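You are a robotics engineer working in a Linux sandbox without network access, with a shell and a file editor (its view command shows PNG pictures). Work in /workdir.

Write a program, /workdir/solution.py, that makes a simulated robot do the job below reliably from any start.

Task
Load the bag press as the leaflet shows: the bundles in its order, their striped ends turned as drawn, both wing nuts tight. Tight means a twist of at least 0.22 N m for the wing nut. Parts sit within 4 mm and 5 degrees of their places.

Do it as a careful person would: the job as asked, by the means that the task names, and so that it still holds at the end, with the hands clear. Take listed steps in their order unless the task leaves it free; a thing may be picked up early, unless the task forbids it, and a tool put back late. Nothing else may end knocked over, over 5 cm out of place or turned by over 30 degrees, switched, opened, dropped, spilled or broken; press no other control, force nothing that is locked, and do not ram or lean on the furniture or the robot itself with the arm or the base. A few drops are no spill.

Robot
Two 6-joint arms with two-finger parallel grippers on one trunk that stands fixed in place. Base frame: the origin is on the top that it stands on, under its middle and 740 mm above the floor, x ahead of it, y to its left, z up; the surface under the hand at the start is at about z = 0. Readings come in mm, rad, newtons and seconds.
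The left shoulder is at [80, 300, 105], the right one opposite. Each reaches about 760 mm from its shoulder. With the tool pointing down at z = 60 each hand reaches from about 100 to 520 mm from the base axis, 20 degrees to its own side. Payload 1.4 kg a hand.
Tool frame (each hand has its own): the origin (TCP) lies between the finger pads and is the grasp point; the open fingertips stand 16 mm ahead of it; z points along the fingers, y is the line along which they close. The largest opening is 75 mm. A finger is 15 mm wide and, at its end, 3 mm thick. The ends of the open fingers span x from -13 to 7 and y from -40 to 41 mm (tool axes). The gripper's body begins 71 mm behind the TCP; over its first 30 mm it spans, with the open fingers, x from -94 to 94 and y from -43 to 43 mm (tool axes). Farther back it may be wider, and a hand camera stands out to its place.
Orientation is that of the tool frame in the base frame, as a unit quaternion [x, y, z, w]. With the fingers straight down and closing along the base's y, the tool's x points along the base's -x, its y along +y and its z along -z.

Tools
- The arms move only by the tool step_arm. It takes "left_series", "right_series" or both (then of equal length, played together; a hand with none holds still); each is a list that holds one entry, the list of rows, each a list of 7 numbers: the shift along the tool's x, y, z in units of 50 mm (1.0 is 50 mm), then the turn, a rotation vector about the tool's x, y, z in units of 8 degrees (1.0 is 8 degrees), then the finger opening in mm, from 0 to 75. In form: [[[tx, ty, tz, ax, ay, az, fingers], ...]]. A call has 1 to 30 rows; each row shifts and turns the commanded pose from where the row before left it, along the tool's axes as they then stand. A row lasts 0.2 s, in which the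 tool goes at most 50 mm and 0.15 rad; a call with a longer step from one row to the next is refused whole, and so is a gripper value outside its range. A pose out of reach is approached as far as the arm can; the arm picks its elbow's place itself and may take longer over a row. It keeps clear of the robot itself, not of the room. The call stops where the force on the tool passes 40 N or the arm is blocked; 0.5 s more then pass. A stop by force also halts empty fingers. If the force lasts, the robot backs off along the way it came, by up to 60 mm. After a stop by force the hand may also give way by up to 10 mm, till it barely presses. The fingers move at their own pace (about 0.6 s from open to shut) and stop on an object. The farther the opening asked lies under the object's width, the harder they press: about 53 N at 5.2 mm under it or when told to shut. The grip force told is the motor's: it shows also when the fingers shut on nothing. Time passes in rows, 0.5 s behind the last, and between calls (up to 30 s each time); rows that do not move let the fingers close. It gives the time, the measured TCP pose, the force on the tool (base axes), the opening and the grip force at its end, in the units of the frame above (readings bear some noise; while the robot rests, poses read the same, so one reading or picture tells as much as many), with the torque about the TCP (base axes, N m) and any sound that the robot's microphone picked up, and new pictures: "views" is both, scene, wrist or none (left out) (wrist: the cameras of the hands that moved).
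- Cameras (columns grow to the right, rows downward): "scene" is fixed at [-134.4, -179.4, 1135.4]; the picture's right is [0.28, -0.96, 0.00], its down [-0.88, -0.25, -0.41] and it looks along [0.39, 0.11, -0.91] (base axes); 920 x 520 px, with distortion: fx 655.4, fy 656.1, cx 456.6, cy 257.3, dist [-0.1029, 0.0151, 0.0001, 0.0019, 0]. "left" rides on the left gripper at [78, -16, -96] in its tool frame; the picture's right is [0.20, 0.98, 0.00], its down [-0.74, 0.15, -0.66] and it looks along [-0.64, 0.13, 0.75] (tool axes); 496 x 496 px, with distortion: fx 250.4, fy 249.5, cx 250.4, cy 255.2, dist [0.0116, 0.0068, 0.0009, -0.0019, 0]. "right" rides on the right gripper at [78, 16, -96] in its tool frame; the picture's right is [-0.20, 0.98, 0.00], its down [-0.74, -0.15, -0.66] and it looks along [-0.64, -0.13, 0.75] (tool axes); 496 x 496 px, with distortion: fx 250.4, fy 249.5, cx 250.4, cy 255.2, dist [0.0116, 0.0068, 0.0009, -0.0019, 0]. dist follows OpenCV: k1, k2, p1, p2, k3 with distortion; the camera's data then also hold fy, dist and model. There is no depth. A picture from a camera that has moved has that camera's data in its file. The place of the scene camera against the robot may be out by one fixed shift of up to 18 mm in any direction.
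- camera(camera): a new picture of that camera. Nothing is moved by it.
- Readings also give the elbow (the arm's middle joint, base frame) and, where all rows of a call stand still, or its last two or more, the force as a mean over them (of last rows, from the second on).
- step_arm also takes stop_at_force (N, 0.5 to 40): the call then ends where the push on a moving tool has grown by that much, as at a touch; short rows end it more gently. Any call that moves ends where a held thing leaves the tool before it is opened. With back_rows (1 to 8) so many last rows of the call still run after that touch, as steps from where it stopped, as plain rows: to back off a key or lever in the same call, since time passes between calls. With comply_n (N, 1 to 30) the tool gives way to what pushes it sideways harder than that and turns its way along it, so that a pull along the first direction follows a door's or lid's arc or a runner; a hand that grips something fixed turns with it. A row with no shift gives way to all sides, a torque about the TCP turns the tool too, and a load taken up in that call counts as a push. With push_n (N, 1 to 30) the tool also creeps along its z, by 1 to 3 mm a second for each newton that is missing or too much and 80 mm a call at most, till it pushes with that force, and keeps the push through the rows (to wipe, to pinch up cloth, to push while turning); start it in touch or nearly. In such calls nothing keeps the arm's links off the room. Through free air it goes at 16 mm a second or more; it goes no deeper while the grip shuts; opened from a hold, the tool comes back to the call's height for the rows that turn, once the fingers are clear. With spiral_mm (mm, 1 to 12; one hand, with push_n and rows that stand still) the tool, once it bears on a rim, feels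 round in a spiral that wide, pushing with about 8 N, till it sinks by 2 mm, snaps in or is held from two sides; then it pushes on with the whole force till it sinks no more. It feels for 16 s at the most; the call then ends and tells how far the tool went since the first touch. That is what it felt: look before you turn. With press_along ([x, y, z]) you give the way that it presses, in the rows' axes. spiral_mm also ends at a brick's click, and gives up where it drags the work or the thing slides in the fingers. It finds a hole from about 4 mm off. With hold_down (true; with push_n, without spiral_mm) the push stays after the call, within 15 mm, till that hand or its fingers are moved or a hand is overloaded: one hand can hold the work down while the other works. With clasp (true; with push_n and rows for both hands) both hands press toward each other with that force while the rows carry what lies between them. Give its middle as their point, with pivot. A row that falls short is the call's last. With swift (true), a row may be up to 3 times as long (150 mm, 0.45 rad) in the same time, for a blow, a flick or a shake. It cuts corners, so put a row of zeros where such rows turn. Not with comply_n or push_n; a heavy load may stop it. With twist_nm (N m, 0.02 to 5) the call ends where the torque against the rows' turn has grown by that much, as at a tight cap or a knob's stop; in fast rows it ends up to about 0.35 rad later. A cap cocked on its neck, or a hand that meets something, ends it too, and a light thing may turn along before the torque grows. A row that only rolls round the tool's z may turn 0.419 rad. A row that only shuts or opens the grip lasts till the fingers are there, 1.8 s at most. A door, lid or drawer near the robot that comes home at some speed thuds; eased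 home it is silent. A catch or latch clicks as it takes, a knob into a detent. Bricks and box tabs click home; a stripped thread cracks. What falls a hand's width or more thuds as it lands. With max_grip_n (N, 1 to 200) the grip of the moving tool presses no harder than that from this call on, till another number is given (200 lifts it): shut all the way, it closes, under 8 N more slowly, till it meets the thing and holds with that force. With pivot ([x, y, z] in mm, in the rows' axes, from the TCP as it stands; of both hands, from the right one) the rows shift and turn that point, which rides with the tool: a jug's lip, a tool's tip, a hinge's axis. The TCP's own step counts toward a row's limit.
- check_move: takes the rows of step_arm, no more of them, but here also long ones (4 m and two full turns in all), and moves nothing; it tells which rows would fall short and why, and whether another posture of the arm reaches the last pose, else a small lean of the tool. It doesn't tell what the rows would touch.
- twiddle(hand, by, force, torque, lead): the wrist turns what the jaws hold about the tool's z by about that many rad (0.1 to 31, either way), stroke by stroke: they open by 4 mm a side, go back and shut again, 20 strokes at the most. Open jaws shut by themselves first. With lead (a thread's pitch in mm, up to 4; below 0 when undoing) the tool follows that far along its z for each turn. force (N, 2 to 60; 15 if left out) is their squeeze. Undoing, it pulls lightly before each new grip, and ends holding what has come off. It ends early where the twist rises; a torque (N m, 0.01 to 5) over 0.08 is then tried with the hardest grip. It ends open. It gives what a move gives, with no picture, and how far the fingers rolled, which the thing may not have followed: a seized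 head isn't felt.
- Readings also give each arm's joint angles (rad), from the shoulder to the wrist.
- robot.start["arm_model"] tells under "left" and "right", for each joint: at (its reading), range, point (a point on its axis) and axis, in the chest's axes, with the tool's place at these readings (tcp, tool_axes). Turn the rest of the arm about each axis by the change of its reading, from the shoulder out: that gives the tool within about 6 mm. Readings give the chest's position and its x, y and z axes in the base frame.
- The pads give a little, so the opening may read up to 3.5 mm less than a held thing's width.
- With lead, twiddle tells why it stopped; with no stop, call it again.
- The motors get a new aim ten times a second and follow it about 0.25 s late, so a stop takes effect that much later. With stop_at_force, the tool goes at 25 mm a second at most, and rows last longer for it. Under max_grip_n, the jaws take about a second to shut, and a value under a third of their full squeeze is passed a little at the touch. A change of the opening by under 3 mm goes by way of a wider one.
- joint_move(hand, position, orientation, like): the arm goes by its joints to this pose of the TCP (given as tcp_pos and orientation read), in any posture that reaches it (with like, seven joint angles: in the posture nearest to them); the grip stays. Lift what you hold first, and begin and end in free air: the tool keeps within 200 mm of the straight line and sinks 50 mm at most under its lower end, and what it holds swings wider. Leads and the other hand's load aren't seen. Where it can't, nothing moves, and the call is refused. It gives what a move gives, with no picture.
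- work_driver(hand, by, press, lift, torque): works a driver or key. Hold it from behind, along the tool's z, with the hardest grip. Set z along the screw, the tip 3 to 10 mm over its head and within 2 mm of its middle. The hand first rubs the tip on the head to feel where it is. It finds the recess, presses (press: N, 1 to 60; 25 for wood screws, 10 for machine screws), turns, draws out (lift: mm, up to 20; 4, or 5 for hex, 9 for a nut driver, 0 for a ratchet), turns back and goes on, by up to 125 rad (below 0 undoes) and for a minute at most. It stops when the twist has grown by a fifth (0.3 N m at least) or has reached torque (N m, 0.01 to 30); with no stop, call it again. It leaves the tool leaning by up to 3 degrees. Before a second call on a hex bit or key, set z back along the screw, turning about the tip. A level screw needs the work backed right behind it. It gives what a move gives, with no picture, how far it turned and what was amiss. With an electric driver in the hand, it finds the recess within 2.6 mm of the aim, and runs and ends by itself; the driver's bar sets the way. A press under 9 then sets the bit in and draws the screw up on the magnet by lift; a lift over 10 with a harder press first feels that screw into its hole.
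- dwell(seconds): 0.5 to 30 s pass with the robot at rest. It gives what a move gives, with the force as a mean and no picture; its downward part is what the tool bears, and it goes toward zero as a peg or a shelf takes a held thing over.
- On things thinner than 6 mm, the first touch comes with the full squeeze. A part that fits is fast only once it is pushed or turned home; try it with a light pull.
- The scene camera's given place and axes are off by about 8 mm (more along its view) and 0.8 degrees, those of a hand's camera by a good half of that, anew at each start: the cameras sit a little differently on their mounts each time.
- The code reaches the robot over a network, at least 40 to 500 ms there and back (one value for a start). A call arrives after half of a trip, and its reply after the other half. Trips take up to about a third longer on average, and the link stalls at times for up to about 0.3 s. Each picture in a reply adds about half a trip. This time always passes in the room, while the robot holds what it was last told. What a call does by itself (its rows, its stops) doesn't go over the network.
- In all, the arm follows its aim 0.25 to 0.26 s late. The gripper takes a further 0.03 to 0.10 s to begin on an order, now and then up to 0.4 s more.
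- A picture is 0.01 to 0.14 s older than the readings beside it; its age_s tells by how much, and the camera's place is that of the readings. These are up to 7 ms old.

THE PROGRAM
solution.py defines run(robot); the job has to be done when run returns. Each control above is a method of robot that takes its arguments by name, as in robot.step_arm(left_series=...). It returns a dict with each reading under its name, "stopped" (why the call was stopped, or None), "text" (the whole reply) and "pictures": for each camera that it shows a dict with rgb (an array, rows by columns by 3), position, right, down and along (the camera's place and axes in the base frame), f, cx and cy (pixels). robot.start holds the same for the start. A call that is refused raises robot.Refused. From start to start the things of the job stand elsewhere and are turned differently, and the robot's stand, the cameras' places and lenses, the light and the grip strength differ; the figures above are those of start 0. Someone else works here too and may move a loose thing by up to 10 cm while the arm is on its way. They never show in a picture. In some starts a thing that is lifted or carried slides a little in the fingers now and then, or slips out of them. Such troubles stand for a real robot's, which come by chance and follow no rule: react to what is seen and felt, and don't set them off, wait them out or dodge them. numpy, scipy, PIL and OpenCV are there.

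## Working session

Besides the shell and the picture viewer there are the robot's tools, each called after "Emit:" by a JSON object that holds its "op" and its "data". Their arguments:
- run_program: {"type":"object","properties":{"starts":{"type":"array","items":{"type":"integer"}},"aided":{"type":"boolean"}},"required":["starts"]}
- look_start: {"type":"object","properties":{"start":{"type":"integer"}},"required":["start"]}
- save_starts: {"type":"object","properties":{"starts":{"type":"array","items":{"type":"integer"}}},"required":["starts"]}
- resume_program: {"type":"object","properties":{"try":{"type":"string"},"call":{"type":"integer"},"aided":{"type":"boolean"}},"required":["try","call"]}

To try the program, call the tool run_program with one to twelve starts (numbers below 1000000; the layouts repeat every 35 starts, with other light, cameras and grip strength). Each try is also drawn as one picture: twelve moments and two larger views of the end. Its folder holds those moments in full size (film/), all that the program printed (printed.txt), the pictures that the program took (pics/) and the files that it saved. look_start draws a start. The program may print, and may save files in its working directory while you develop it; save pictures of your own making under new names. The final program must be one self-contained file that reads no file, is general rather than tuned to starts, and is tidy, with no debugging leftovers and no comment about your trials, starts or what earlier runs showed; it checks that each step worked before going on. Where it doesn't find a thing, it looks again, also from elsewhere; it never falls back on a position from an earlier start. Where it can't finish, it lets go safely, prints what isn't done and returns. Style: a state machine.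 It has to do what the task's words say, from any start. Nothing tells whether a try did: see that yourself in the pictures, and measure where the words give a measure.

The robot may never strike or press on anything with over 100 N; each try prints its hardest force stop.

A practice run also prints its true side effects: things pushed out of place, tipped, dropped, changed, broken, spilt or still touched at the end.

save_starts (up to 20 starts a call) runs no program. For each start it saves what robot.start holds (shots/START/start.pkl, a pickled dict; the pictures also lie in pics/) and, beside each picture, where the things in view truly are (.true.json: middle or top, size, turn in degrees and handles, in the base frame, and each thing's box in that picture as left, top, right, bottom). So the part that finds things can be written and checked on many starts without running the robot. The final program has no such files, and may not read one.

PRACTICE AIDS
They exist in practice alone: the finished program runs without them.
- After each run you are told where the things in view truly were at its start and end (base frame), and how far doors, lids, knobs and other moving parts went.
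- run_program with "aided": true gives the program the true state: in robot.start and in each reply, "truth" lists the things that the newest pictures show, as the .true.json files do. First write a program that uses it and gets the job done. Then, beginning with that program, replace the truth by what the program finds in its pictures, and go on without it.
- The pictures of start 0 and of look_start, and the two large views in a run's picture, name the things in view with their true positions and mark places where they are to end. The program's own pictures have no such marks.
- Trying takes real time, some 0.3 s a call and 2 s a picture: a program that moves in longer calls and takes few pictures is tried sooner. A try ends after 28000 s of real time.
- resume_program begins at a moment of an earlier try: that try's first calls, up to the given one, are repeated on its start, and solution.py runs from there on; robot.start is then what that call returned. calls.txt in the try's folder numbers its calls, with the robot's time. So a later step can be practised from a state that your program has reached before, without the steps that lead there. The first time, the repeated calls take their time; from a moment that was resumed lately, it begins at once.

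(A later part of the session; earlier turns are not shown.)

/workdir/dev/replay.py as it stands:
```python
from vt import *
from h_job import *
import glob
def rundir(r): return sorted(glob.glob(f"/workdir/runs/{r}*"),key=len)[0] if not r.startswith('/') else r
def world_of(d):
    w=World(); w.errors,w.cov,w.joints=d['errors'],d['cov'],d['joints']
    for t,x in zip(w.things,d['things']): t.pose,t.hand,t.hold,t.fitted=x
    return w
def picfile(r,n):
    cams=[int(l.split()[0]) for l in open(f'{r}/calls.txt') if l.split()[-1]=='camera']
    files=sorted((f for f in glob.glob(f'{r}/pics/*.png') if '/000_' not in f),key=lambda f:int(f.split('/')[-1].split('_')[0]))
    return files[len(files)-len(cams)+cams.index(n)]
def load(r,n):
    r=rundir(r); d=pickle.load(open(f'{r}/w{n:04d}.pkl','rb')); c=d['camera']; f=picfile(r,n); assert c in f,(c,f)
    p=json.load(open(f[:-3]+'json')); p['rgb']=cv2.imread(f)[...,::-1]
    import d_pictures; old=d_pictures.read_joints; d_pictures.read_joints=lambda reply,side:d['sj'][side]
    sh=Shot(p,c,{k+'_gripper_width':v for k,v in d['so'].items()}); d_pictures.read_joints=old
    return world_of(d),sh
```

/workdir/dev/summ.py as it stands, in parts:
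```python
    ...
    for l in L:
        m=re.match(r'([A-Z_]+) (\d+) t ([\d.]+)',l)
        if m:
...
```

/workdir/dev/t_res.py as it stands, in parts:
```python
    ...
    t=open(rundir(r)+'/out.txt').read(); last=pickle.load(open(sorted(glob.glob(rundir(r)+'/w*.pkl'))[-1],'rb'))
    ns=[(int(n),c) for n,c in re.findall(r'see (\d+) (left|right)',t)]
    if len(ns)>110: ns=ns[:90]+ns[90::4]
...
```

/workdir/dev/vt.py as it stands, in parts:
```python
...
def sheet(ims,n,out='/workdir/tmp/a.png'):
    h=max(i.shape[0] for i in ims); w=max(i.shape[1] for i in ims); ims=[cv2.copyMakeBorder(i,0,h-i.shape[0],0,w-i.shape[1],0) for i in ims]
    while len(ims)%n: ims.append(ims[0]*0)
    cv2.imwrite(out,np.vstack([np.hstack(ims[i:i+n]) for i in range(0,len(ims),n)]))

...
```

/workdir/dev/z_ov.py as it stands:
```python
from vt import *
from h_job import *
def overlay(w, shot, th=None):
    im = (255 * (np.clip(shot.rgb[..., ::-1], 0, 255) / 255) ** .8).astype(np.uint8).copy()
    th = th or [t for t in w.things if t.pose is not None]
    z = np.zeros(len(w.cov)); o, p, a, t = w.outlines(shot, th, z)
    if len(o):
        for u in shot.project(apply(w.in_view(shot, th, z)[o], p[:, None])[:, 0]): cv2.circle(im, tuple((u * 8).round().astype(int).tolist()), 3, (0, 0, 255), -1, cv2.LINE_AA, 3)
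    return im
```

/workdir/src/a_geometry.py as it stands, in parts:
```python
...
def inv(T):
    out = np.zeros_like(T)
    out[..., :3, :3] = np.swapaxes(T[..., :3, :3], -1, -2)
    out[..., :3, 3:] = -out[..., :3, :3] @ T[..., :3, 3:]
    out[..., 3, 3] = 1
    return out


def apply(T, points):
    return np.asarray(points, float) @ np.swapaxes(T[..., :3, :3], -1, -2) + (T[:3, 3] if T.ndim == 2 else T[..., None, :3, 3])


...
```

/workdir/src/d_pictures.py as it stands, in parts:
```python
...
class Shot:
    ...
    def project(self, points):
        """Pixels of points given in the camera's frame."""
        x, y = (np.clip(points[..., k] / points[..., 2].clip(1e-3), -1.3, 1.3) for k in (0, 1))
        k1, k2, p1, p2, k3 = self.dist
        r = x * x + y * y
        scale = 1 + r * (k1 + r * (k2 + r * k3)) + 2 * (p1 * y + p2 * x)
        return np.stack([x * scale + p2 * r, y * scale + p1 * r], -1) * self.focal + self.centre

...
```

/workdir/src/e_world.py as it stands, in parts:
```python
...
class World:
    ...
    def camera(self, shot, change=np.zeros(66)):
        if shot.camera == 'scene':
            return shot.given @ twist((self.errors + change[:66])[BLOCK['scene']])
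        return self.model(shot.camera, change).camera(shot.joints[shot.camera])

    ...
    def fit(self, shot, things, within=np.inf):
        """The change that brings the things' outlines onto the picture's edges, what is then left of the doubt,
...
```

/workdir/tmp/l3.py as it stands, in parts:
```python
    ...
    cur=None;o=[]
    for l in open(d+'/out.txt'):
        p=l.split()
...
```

View /workdir/tmp/a.png

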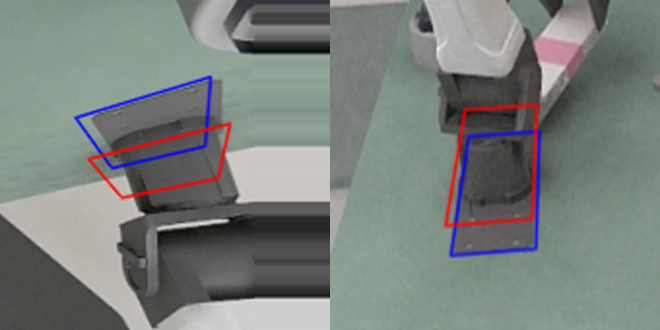

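```bash
cd /workdir && cat > dev/x14.py <<'E'
from replay import *
from z_ov import overlay
import re
d=rundir('037_start3'); L=open(d+'/out.txt').read().split('\n'); ims=[]; st=None
for l in L:
    m=re.match(r'([A-Z_]+) (\d+)',l)
    if m: st=m[1]
    m=re.match(r'   see (\d+) (left|right)',l)
    if m and st=='APPROACH' and int(m[1])>464:
        w,sh=load(d,int(m[1])); t=[p for p in w.parts if p.kind=='sleeve' and not p.fitted][0]
        s=w.fit(sh,[t])[2][0]; u=sh.project(apply(inv(w.camera(sh)),apply(t.pose,[0,0,15])))
        im=cv2.resize(cv2.getRectSubPix(overlay(w,sh,[t]),(130,130),(float(u[0]),float(u[1]))),(260,260),interpolation=cv2.INTER_CUBIC); cv2.putText(im,'%s %d %.2f %.2f'%(m[1],s.length,s.found,s.bare),(2,14),0,.5,(0,255,255)); ims.append(im)
sheet(ims[:4],4)
E
cd dev; python x14.py
```

```text
(no output)
```

View /workdir/tmp/a.png

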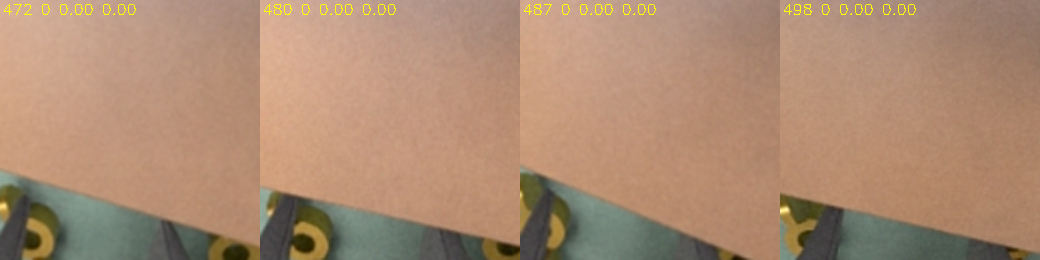

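```bash
cd /workdir && ls && wc -l src/*.py && cat src/a_geometry.py src/b_kinematics.py src/c_shapes.py
```

```text
__pycache__
dev
pics
runs
shots
solution.py
src
start0
tmp
  113 src/a_geometry.py
  107 src/b_kinematics.py
  202 src/c_shapes.py
   82 src/d_pictures.py
  335 src/e_world.py
  280 src/f_planning.py
  117 src/g_arms.py
  607 src/h_job.py
 1843 total
import collections
import contextlib
import copy
import itertools

import cv2
import numpy as np
from scipy.sparse.csgraph import dijkstra
from scipy.spatial import ConvexHull
from scipy.spatial.transform import Rotation

# ------------------------------------------------------------------------------------------
# Geometry.  Lengths are in mm, angles in rad; a pose is a 4 x 4 matrix, or a stack of them.
# ------------------------------------------------------------------------------------------

DEG = np.pi / 180
UP = np.array([0., 0., 1.])


def shift(x=0., y=0., z=0.):
    x, y, z = np.broadcast_arrays(x, y, z)
    T = np.tile(np.eye(4), x.shape + (1, 1))
    T[..., :3, 3] = np.stack([x, y, z], -1)
    return T


def spin(axis, angle):
    """The turn about the x (0), y (1) or z (2) axis."""
    i, j = (axis + 1) % 3, (axis + 2) % 3
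    T = np.tile(np.eye(4), np.shape(angle) + (1, 1))
    T[..., i, i] = T[..., j, j] = np.cos(angle)
    T[..., j, i] = np.sin(angle)
    T[..., i, j] = -np.sin(angle)
    return T


def flat(x, y, yaw, z=0.):
    return shift(x, y, z) @ spin(2, yaw)


def pose(R, p):
    T = np.eye(4)
    T[:3, :3], T[:3, 3] = R, p
    return T


def twist(v):
    """The pose of a shift v[:3] and a rotation vector v[3:]."""
    return pose(cv2.Rodrigues(np.array(v[3:], float))[0], v[:3])


def untwist(T):
    return np.r_[T[:3, 3], Rotation.from_matrix(T[:3, :3]).as_rotvec()]


def inv(T):
    out = np.zeros_like(T)
    out[..., :3, :3] = np.swapaxes(T[..., :3, :3], -1, -2)
    out[..., :3, 3:] = -out[..., :3, :3] @ T[..., :3, 3:]
    out[..., 3, 3] = 1
    return out


def apply(T, points):
    return np.asarray(points, float) @ np.swapaxes(T[..., :3, :3], -1, -2) + (T[:3, 3] if T.ndim == 2 else T[..., None, :3, 3])


def norm(v):
    return np.linalg.norm(v, axis=-1)


def unit(v):
    return v / (norm(v)[..., None] + 1e-12)


def wrap(angle, period=2 * np.pi):
    return (angle + period / 2) % period - period / 2


def yaw_of(T):
    return np.arctan2(T[1, 0], T[0, 0])


def lean_of(T):
    return np.arccos(np.clip(T[2, 2], -1, 1))


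def gap(A, B):
    """The distance and the angle between two poses."""
    v = untwist(inv(A) @ B)
    return norm(v[:3]), norm(v[3:])


def between(A, B, step, turn=0.1):
    """Poses along the straight way from A to B, without A."""
    v = untwist(inv(A) @ B)
    n = int(max(norm(v[:3]) / step, norm(v[3:]) / turn)) + 1
    return np.array([A @ twist(v * k / n) for k in range(1, n + 1)])


def grid(*axes):
    return np.array(list(itertools.product(*axes)), float)


DOWN = spin(1, np.pi)


def aim(point, yaw, tilt=0., roll=0.):
    """The tool at point, facing yaw (away from its camera), its fingers tilted forward from straight down."""
    point = np.asarray(point, float)
    return flat(point[..., 0], point[..., 1], yaw, point[..., 2]) @ spin(1, -tilt) @ spin(0, roll) @ DOWN


from a_geometry import *
# ------------------------------------------------------------------------------------------
# The arms' kinematics, and a model of how the true hand and its camera differ from the readings.
# Joints: base yaw, shoulder, elbow, wrist pitch, wrist side, roll.
# ------------------------------------------------------------------------------------------

SIDES = ('left', 'right')
FOOT = {'left': flat(60., 300., 0.), 'right': flat(60., -300., 0.)}
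CAMERA = {'left': twist([78.2, -16.3, -96.4, -0.5991, -0.4886, 1.3024]),
          'right': twist([78.3, 16.0, -95.6, -0.5146, -0.6307, 1.6906])}
SHOULDER, UPPER_ARM, FOREARM, WRIST, HAND, CRANK, ELBOW_BEND = (20., 105.), 264., 252.2, 74., 166.3, 44., 0.24
JOINT_LOW = np.array([-2.58, -1.535, 0.45, -1.535, -1.535, -2.059])
JOINT_HIGH = np.array([2.58, 2.059, 3.054, 1.535, 1.535, 2.059])


def links(q):
    """The frames of shoulder, elbow, wrist, wrist side joint and tool, from the arm's foot."""
    q = np.moveaxis(q, -1, 0)
    shoulder = spin(2, q[0]) @ shift(SHOULDER[0], 0, SHOULDER[1]) @ spin(1, q[1])
    elbow = shoulder @ shift(z=UPPER_ARM) @ spin(1, q[2] - ELBOW_BEND)
    wrist = elbow @ shift(z=FOREARM) @ spin(1, q[3] + ELBOW_BEND)
    side = wrist @ shift(z=WRIST) @ spin(0, q[4])
    return shoulder, elbow, wrist, side, side @ spin(2, q[5]) @ shift(CRANK, 0, HAND)


def joints_for(T):
    """The joints that put the tool at T, from the arm's foot; NaN where T is out of reach."""
    W = (T @ [-CRANK, 0, -HAND, 1])[..., :3]
    yaw = np.arctan2(W[..., 1], W[..., 0])
    L = spin(2, -yaw) @ T
    pitch = np.arctan2(L[..., 0, 2], L[..., 2, 2]) % (2 * np.pi)
    side = -np.arcsin(np.clip(L[..., 1, 2], -1, 1))
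    M = spin(0, -side) @ spin(1, -pitch) @ L
    r = norm(W[..., :2]) - SHOULDER[0] - WRIST * np.sin(pitch)
    h = W[..., 2] - SHOULDER[1] - WRIST * np.cos(pitch)
    c = (r * r + h * h - UPPER_ARM ** 2 - FOREARM ** 2) / (2 * UPPER_ARM * FOREARM)
    elbow = np.arccos(np.where(abs(c) <= 1, c, np.nan))
    shoulder = np.arctan2(r, h) - np.arctan2(FOREARM * np.sin(elbow), UPPER_ARM + FOREARM * np.cos(elbow))
    elbow = elbow + ELBOW_BEND
    return np.stack([yaw, shoulder, elbow, pitch - shoulder - elbow, side, np.arctan2(M[..., 1, 0], M[..., 0, 0])], -1)


def slack(q):
    """How far the joints are from their nearest limit; negative beyond it or out of reach."""
    return np.nan_to_num(np.minimum(q - JOINT_LOW, JOINT_HIGH - q).min(-1), nan=-1.)


def sweep(change):
    """About how far a change of the joints moves the hand and what it holds."""
    return norm(change * [450, 450, 400, 280, 220, 150])


def weight_on_joints(q):
    """The arm's own weight as a torque on each joint, scaled to about one."""
    upper, fore, hand = q[..., 1], q[..., 1] + q[..., 2] - ELBOW_BEND, q[..., 1:4].sum(-1)
    wrist = np.sin(hand) * np.cos(q[..., 4])
    elbow = 2.3 * np.sin(fore) + 0.9 * wrist
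    return np.stack([0 * hand, (3 * np.sin(upper) + elbow) / 5, elbow / 3, wrist, -np.cos(hand) * np.sin(q[..., 4]), 0 * hand], -1)


class ArmModel:
    """Errors of one arm: its foot's place, its joints' zeros, their sag under weight, its camera's mount,
    and a small rest that holds only near the present posture."""
    SPREAD = np.r_[0, 2, 4, 0.01, 0.02, 0, [0.05] * 6, 0, [0.015] * 4, 0, [0.8] * 3, [0.006] * 3, [0.4] * 3, [0.0015] * 3]

    def __init__(self, side, errors):
        self.side, self.errors = side, errors
        self.foot = FOOT[side] @ twist(errors[:6])
        self.mount = twist(errors[18:24]) @ CAMERA[side]
        self.rest = twist(errors[24:])

    def bend(self, q):
        return self.errors[6:12] + self.errors[12:18] * weight_on_joints(q)

    def frames(self, q):
        *frames, tool = (self.foot @ T for T in links(q + self.bend(q)))
        return frames + [tool @ self.rest]

    def tool(self, q):
        return self.frames(q)[-1]

    def camera(self, q):
        return self.tool(q) @ self.mount

    def joints(self, T):
        q = true = joints_for(inv(self.foot) @ T @ inv(self.rest))
        for _ in range(2):
            q = true - self.bend(q)
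        return q

    def upward(self, q, height):
        """Postures that lift the tool from q by height: straight up while the arm can, then by leaning back at the shoulder."""
        tool, heights = self.tool(q), np.linspace(0, height, int(height / 8) + 2)
        postures = np.vstack([q, self.joints(shift(z=heights[1:]) @ tool)])
        last = np.argmin(np.r_[slack(postures[1:]) > 0.04, False])
        reach = norm(tool[:2, 3] - self.foot[:2, 3]) - SHOULDER[0]
        postures[last:] = postures[last] - np.outer(heights[last:] - heights[last], [0, 1 / max(reach, 150), 0, 0, 0, 0])
        return postures[1:]


def read_joints(reply, side):
    j, sign = reply[side + '_joint angles'], -1 if side == 'left' else 1
    q = np.array([sign * j[0], j[1], j[3], j[4], sign * (j[5] - np.pi / 2), sign * j[6]])
    fine = joints_for(inv(FOOT[side]) @ pose(links(q)[-1][:3, :3], reply[side + '_tcp_pos']))
    return fine if abs(fine - q).max() < 0.01 else q


from b_kinematics import *
# ------------------------------------------------------------------------------------------
# Shapes, for finding things in pictures and for keeping clear of them.
# A part's frame lies in the middle of its underside, with x along its length.
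# ------------------------------------------------------------------------------------------


class Solid:
    """A convex body: its face planes, and points along its edges with the two faces that meet there."""

    def __init__(self, corners, step=10., tones=0):
        hull = ConvexHull(corners)
        self.tones, self.corners, self.area = tones, hull.points[hull.vertices], hull.area
        self.planes = np.unique(hull.equations.round(5), axis=0)
        self.middle = (hull.min_bound + hull.max_bound) / 2
        self.radius = norm(self.corners - self.middle).max()
        rows = []
        for i, k in itertools.product(range(len(hull.simplices)), range(3)):
            j = hull.neighbors[i, k]
            a, b = hull.points[np.delete(hull.simplices[i], k)]
            one, other = hull.equations[[i, j], :3]
            if i < j and one @ other < 0.9999 and norm(b - a) > 0.5:
                n = max(round(norm(b - a) / step), 1)
                along = (b - a) / n * np.sign(np.cross(one, other) @ (b - a))
                rows += [[a + (b - a) * (m + 0.5) / n, along, one, other] for m in range(n)]
        self.edge, self.along, self.face_a, self.face_b = np.swapaxes(rows, 0, 1)
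        self.points = np.vstack([self.corners, self.edge])

    def distance(self, points):
        return (self.planes[:, :3] @ points.reshape(-1, 3).T + self.planes[:, 3:]).max(0).reshape(points.shape[:-1])

    def outline(self, eye):
        """Points and directions of the edges that bound the body as seen from eye."""
        a, b = (((eye - self.edge) * face).sum(1) > 0 for face in (self.face_a, self.face_b))
        return self.edge[a != b], (self.along * np.where(a, 1, -1)[:, None])[a != b]

    def hides(self, eye, points, margin=-0.3):
        """Which points lie behind or inside the body, grown by margin."""
        outside = self.planes[:, :3] @ eye + self.planes[:, 3] - margin
        rate = (points - eye) @ self.planes[:, :3].T
        at = -outside / np.where(abs(rate) < 1e-9, 1e-9, rate)
        return np.where(rate < 0, at, 0).max(1).clip(0) < np.where(rate >= 0, at, 1).min(1).clip(max=1)


def box(x, y, z, step=10., tones=0):
    return Solid(grid(x, y, z), step, tones)


def prism(outline, z, step=10., tones=0):
    return Solid([[*p, h] for p in outline for h in z], step, tones)


def circle(radius, x=0., n=24):
    a = np.arange(n) * 2 * np.pi / n
    return np.c_[x + radius * np.cos(a), radius * np.sin(a)]


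def pair(half):
    return -half, half


ROD_X, ROD_TOP, THREAD_END, ROD_RADIUS, PRESS_TOP = 115., 176., 136., 5., 30.
NUT_START, NUT_HOME, LEAD = 172., 163., 1.5
HEIGHT = {'bundle': 20., 'board': 9., 'beam': 18., 'sleeve': 30., 'washer': 8., 'nut': 26.}
WIDTH = {'bundle': 52., 'board': 54., 'beam': 54., 'sleeve': 22., 'washer': 34., 'nut': 21.}
LENGTH = {'bundle': 180., 'board': 270., 'beam': 280., 'sleeve': 22., 'washer': 34., 'nut': 54.}
LONG, SMALL, ROUND = ('bundle', 'board', 'beam'), ('sleeve', 'washer', 'nut'), ('sleeve', 'washer')

BULK = {kind: [box(pair(LENGTH[kind] / 2), pair(WIDTH[kind] / 2), (0, HEIGHT[kind]))] for kind in HEIGHT}
BULK.update({kind: [prism(circle(WIDTH[kind] / 2 + 0.5, n=8), (0, HEIGHT[kind]))] for kind in ROUND})
BULK['press'] = [box(pair(145), pair(45), (0, PRESS_TOP)), box(pair(165), pair(12), (0, 6))]
BULK['press'] += [prism(circle(ROD_RADIUS + 0.5, x, 6), (PRESS_TOP, ROD_TOP)) for x in pair(ROD_X)]
BULK['ream'] = [box(pair(150), pair(100), (0, 30), 20)]
BULK['leaflet'] = [Solid([[x, y, z] for y in pair(211) for x, z in ((-1, 0), (195, 0), (147, 267), (160, 267))], 20)]

TRUNK = [(np.eye(4), solid) for solid in (
    prism(circle(52, n=12), (0, 50), 20), prism(circle(36, n=8), (50, 105), 20),
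    Solid([[*p, z] for x, z in ((0, 105), (-100, 700)) for p in circle(22, x, 6)], 20))]
TRUNK += [(FOOT[side], solid) for side in SIDES
          for solid in (box(pair(46), pair(110), (-10, 32), 20), prism(circle(46, n=8), (0, 140), 20))]
LINK_BULK = [box(pair(36), pair(42), (-35, 300), 30), box((-75, 36), pair(38), (-35, 285), 30),
             box((-106, 36), pair(33), (-10, 106), 20)]


def hand_bulk(side):
    y = CAMERA[side][1, 3]
    lens = apply(pose(CAMERA[side][:3, :3], [85, y, -110]), grid(*[pair(12.5)] * 3))
    stalk = np.vstack([[x, u, z] + grid([0], pair(5), pair(5)) for x, u, z in ((-14, 0, -123), (80, y, -112))])
    return [box((-96, 7), pair(48), (-84, -58)), box((-100, -70), pair(15), (-108, -84)),
            prism(circle(33, -CRANK, 6), (-200, -84), 20), Solid(lens), Solid(stalk)]


def mirrored(corners):
    """A left finger's body and its mirror image, each with the way that it slides to open."""
    return [(sign, Solid(np.array(corners) * [1, sign, 1])) for sign in (1, -1)]


FINGER_EDGE = np.array([(7, 13.3, -25), (7, 7.4, -10.5), (7, 2.7, 16), (7, 0, 16), (-5.2, 0, 16), (-29, 0, -15)])
HAND_BULK = {side: hand_bulk(side) for side in SIDES}
FINGER_BULK = mirrored([(7, 0, 16), (-6, 0, 16), (7, 3.5, 16), (-6, 3.5, 16), (7, 0, -42), (-95, 0, -42), (7, 22, -42), (-95, 14, -42)])
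FINGER_BULK += mirrored([(x, y, z) for x, y in ((7, 0), (7, 35), (-95, 0), (-95, 27)) for z in (-66, -39)])


def body_of(side, frames, opening):
    """The poses and solids of an arm's links, hand and fingers."""
    tool = frames[-1]
    return (list(zip(frames, LINK_BULK)) + [(tool, solid) for solid in HAND_BULK[side]]
            + [(tool @ shift(y=sign * opening / 2), solid) for sign, solid in FINGER_BULK])


def separation(T, solid, U, other, limit):
    """The gaps between a solid at the poses T and another at U, where they are under limit."""
    M = inv(U) @ T
    gaps = np.full(len(M), float(limit))
    near = other.distance(apply(M, solid.middle[None])[:, 0]) < solid.radius + limit
    if near.any():
        near[near] = solid.distance(apply(inv(M[near]), other.middle[None])[:, 0]) < other.radius + limit
    if near.any():
        gaps[near] = np.minimum(other.distance(apply(M[near], solid.points)).min(1),
                                solid.distance(apply(inv(M[near]), other.points)).min(1)).clip(max=limit)
    return gaps


TONES = {'table': [(-.18, -.13, 100), (-.2, -.14, 72)], 'grey': [(.02, -.02, 180), (0., -.01, 105)],
         'black': [(-.01, -.02, 65), (-.07, -.05, 50), (-.17, -.14, 36), (0., -.05, 25)], 'pine': [(.21, -.37, 145), (.2, -.44, 110)],
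         'oak': [(.32, -.3, 90), (.22, -.3, 48), (.36, -.4, 70)], 'orange': [(.58, -.77, 115), (.48, -.62, 130)],
         'purple': [(.35, .6, 105), (.22, .36, 130)], 'pink': [(.44, .15, 145), (.3, .1, 165)],
         'brass': [(.15, -.6, 90), (.02, -.55, 55), (.12, -.9, 60), (.2, -.75, 130)]}
TONE = {name: 1 << k for k, name in enumerate([*TONES, 'darker', 'shiny', 'known'])}
COLOURS = ('orange', 'purple', 'pink')
WOOD, PLAIN = TONE['pine'] | TONE['oak'], TONE['grey'] | TONE['black']


def on_leaflet(places):
    """Points of the leaning sheet, from how far they lie to the right of its middle and up from its lower edge."""
    return np.asarray(places) @ [[0, -1, 0], [np.cos(60 * DEG), 0, np.sin(60 * DEG)]]


def looks(kind, colour):
    """The solids that make up a thing's picture.  Those without tones only hide what is behind them."""
    def hole(radius, x=0., z=HEIGHT.get(kind)):
        return prism(circle(radius, x, 16), (z - 0.02, z), tones=TONE['darker'])

    if kind == 'bundle':
        flap = [(x, y) for x, half in ((-17.5, 26), (-74, 26), (-90, 10)) for y in pair(half)]
        return [box(pair(17.5), pair(26), (0, 20), 6, TONE[colour]), box((65, 77), pair(25.5), (19.98, 20), 6, TONE[colour]),
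                box((17.5, 90), pair(26), (0, 20), 6, PLAIN), prism(flap, (0, 20), 6, PLAIN)]
    if kind in ('board', 'beam'):
        return [Solid(BULK[kind][0].corners, 6, TONE['pine' if kind == 'board' else 'oak']), hole(6, ROD_X), hole(6, -ROD_X)]
    if kind == 'sleeve':
        return [prism(circle(11), (0, 30), 3, TONE['black'] | TONE['darker'])]
    if kind == 'washer':
        return [prism(circle(16.9), (7.98, 8), 3, PLAIN | TONE['shiny']), hole(5.5), prism(circle(16.9, n=12), (0, 8))]
    if kind == 'nut':
        wing = [(9, 2), (19.3, 5.5), (24, 10.8), (26.8, 15.5), (25.4, 22.8), (23, 25.3), (16.2, 25), (9, 11.8)]
        return [prism(circle(10.5), (0, 13.8), 3, TONE['brass']), hole(5.2, z=13.8)] + [
            Solid([(sign * x, y, z) for x, z in wing for y in pair(2.3)], 3, TONE['brass']) for sign in (1, -1)]
    if kind == 'press':
        base = [grid(pair(145 - bevel), pair(45 - bevel), [z]) for bevel, z in ((2, 0), (0, 2), (0, 27), (3, PRESS_TOP))]
        return [Solid(np.vstack(base), 8, TONE['oak'])] + [
            Solid([[*p, z] for less, z in ((0, PRESS_TOP), (0, ROD_TOP - 1), (1, ROD_TOP)) for p in circle(ROD_RADIUS - less, x)], 6, PLAIN)
            for x in pair(ROD_X)]
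    if kind == 'leaflet':
        base = [(-197, 216), (-185, 229), (-109, 216), (-109, 208), (-118, 196), (-197, 210)]
        layers = (base, 0.1, WOOD), (grid((112, 192), (35, 60)), 0.1, WOOD), (grid(pair(211), (0, 303)), 2, TONE['grey'])
        return [Solid(np.vstack([on_leaflet(outline) + [x, 0, 0] for x in (0, depth)]), 12, tones) for outline, depth, tones in layers]
    return [box(x, pair(100), (0, 30), 15, tones) for x, tones in ((pair(20), WOOD), ((20, 150), PLAIN), ((-150, -20), PLAIN))]


class Thing:
    """Something on the table.  Its pose is None while it is not known where it is; its last place on the table is still avoided."""

    def __init__(self, kind, colour=None):
        self.kind, self.colour, self.looks = kind, colour, looks(kind, colour)
        self.pose = self.last_pose = self.hand = self.hold = None
        self.fitted, self.round, self.long, self.small = kind == 'press', kind in ROUND, kind in LONG, kind in SMALL
        self.edge_noise = 3. if kind in ('leaflet', 'ream') else 0.6

    def __str__(self):
        return f'{self.colour} {self.kind}' if self.colour else self.kind

    def lose(self):
        if self.pose is not None:
            self.last_pose = None if self.pose[2, 3] > 10 else self.pose
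        self.pose = self.hand = None

    def outline(self, eye):
        """Points, directions and tones of the edges that show from eye."""
        pieces = []
        for solid in (solid for solid in self.looks if solid.tones):
            points, along = solid.outline(eye)
            shown = np.ones(len(points), bool)
            for twin in (twin for twin in self.looks if twin is not solid and twin.tones == solid.tones):
                shown &= ~twin.hides(eye, 2 * points - eye)
            pieces.append((points[shown], along[shown], np.full(shown.sum(), solid.tones)))
        return [np.concatenate(column) for column in zip(*pieces)]

    def bulk(self):
        place = self.last_pose if self.pose is None else self.pose
        return [] if place is None else [(place, solid) for solid in BULK[self.kind]]
```

```bash
cd /workdir && cat src/d_pictures.py
```

```text
from c_shapes import *
# ------------------------------------------------------------------------------------------
# Pictures.  Each pixel gets one of TONES by its log(red / green), log(blue / green) and brightness.
# ------------------------------------------------------------------------------------------

TABLE_RGB = np.float32([95, 115, 101])


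def chroma(rgb, blur):
    smooth = cv2.GaussianBlur(rgb, (0, 0), blur) + 2
    return np.log(smooth[..., 0] / smooth[..., 1]), np.log(smooth[..., 2] / smooth[..., 1]), smooth.mean(2)


class Shot:
    """One picture, balanced on the table's green, with the arms' readings beside it."""

    def __init__(self, picture, camera, reply):
        self.camera, self.dist = camera, np.array(picture['dist'], float)
        self.focal, self.centre = np.array([picture['f'], picture['fy']]), np.array([picture['cx'], picture['cy']])
        axes = np.array([picture['right'], picture['down'], picture['along']]).T
        self.given = pose(Rotation.from_matrix(axes).as_matrix(), picture['position'])
        self.joints = {side: read_joints(reply, side) for side in SIDES}
        self.opening = {side: reply[side + '_gripper_width'] for side in SIDES}
        rgb = np.float32(picture['rgb'])
        red, blue, light = chroma(rgb, 1.)
        green = (red + blue < -0.22) & (red < -0.07) & (blue > -0.4) & (light > 30)
        self.rgb = rgb * (TABLE_RGB / np.median(rgb[green], 0)) if green.sum() > 500 else rgb
        self.size = np.array(rgb.shape[1::-1])
        red, blue, light = chroma(self.rgb, 0.8)
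        light = np.log(light)
        misfit = [np.min([(red - a) ** 2 + 0.5 * (blue - b) ** 2 + 0.03 * (light - np.float32(np.log(c))) ** 2 for a, b, c in samples], 0)
                  for samples in TONES.values()]
        self.tones = (1 << np.argmin(misfit, 0)).astype(np.uint16)
        self.tones[[0, -1]] = self.tones[:, [0, -1]] = 0

    def project(self, points):
        """Pixels of points given in the camera's frame."""
        x, y = (np.clip(points[..., k] / points[..., 2].clip(1e-3), -1.3, 1.3) for k in (0, 1))
        k1, k2, p1, p2, k3 = self.dist
        r = x * x + y * y
        scale = 1 + r * (k1 + r * (k2 + r * k3)) + 2 * (p1 * y + p2 * x)
        return np.stack([x * scale + p2 * r, y * scale + p1 * r], -1) * self.focal + self.centre

    def rays(self, pixels):
        flat_pixels = cv2.undistortPoints(((pixels - self.centre) / self.focal)[:, None], np.eye(3), self.dist)[:, 0]
        return np.c_[flat_pixels, np.ones(len(pixels))]

    def shows(self, points, border=5):
        pixels = self.project(points)
        return (points[..., 2] > 15) & (pixels > border).all(-1) & (pixels < self.size - border - 1).all(-1)

    def tone(self, pixels):
        """The tones at pixels; 0 outside the picture."""
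        index = (pixels + 0.5).astype(int).clip(0, self.size - 1)
        return self.tones[index[..., 1], index[..., 0]]

    def colour(self, pixels):
        return cv2.remap(self.rgb, np.float32(pixels), None, cv2.INTER_LINEAR, borderMode=cv2.BORDER_REPLICATE)

    def find_edges(self, pixels, normals, tones, reach):
        """How far out along each normal lies an edge with the given tones on its inner side; NaN for none."""
        steps = int(2 * min(2.5 * reach.max(), 30)) + 4
        offsets = np.arange(-steps, steps + 1) / 2
        line = pixels[:, None] + offsets[:, None] * normals[:, None]
        aside = normals[:, None, ::-1] * [1, -1]
        profile = sum(self.colour(line + k * aside) for k in (-1, 0, 1)) / 3
        contrast = norm(profile[:, 6:-2] - profile[:, 2:-6])
        seen, light, tones = self.tone(line), profile.sum(2), tones[:, None]
        inner, outer = seen[:, :-8], seen[:, 8:]
        darker = light[:, :-8] < 0.8 * light[:, 8:]
        fits = (inner & np.where(tones & WOOD, WOOD | TONE['brass'], tones) > 0) & (outer & tones == 0)
        fits |= (tones & TONE['darker'] > 0) & darker & ((inner & tones > 0) | (tones == TONE['darker']))
        fits |= (tones & TONE['shiny'] > 0) & (inner != TONE['table']) & ~(darker & (outer == TONE['table']))
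        fits &= (inner > 0) & (outer > 0) & (contrast > 10) & (abs(offsets[4:-4]) < 2.5 * reach[:, None])
        merit = (fits * np.minimum(contrast, 50) * np.exp(-0.5 * (offsets[4:-4] / reach[:, None]) ** 2))[:, 1:-1]
        before, here, after = contrast[:, :-2], contrast[:, 1:-1], contrast[:, 2:]
        merit *= (here >= before) & (here >= after)
        best = np.arange(len(pixels)), merit.argmax(1)
        fine = 0.25 * (before - after)[best] / np.minimum((before - 2 * here + after)[best], -1e-6)
        return np.where(merit[best] > 0, offsets[5:-5][best[1]] + fine, np.nan)
```

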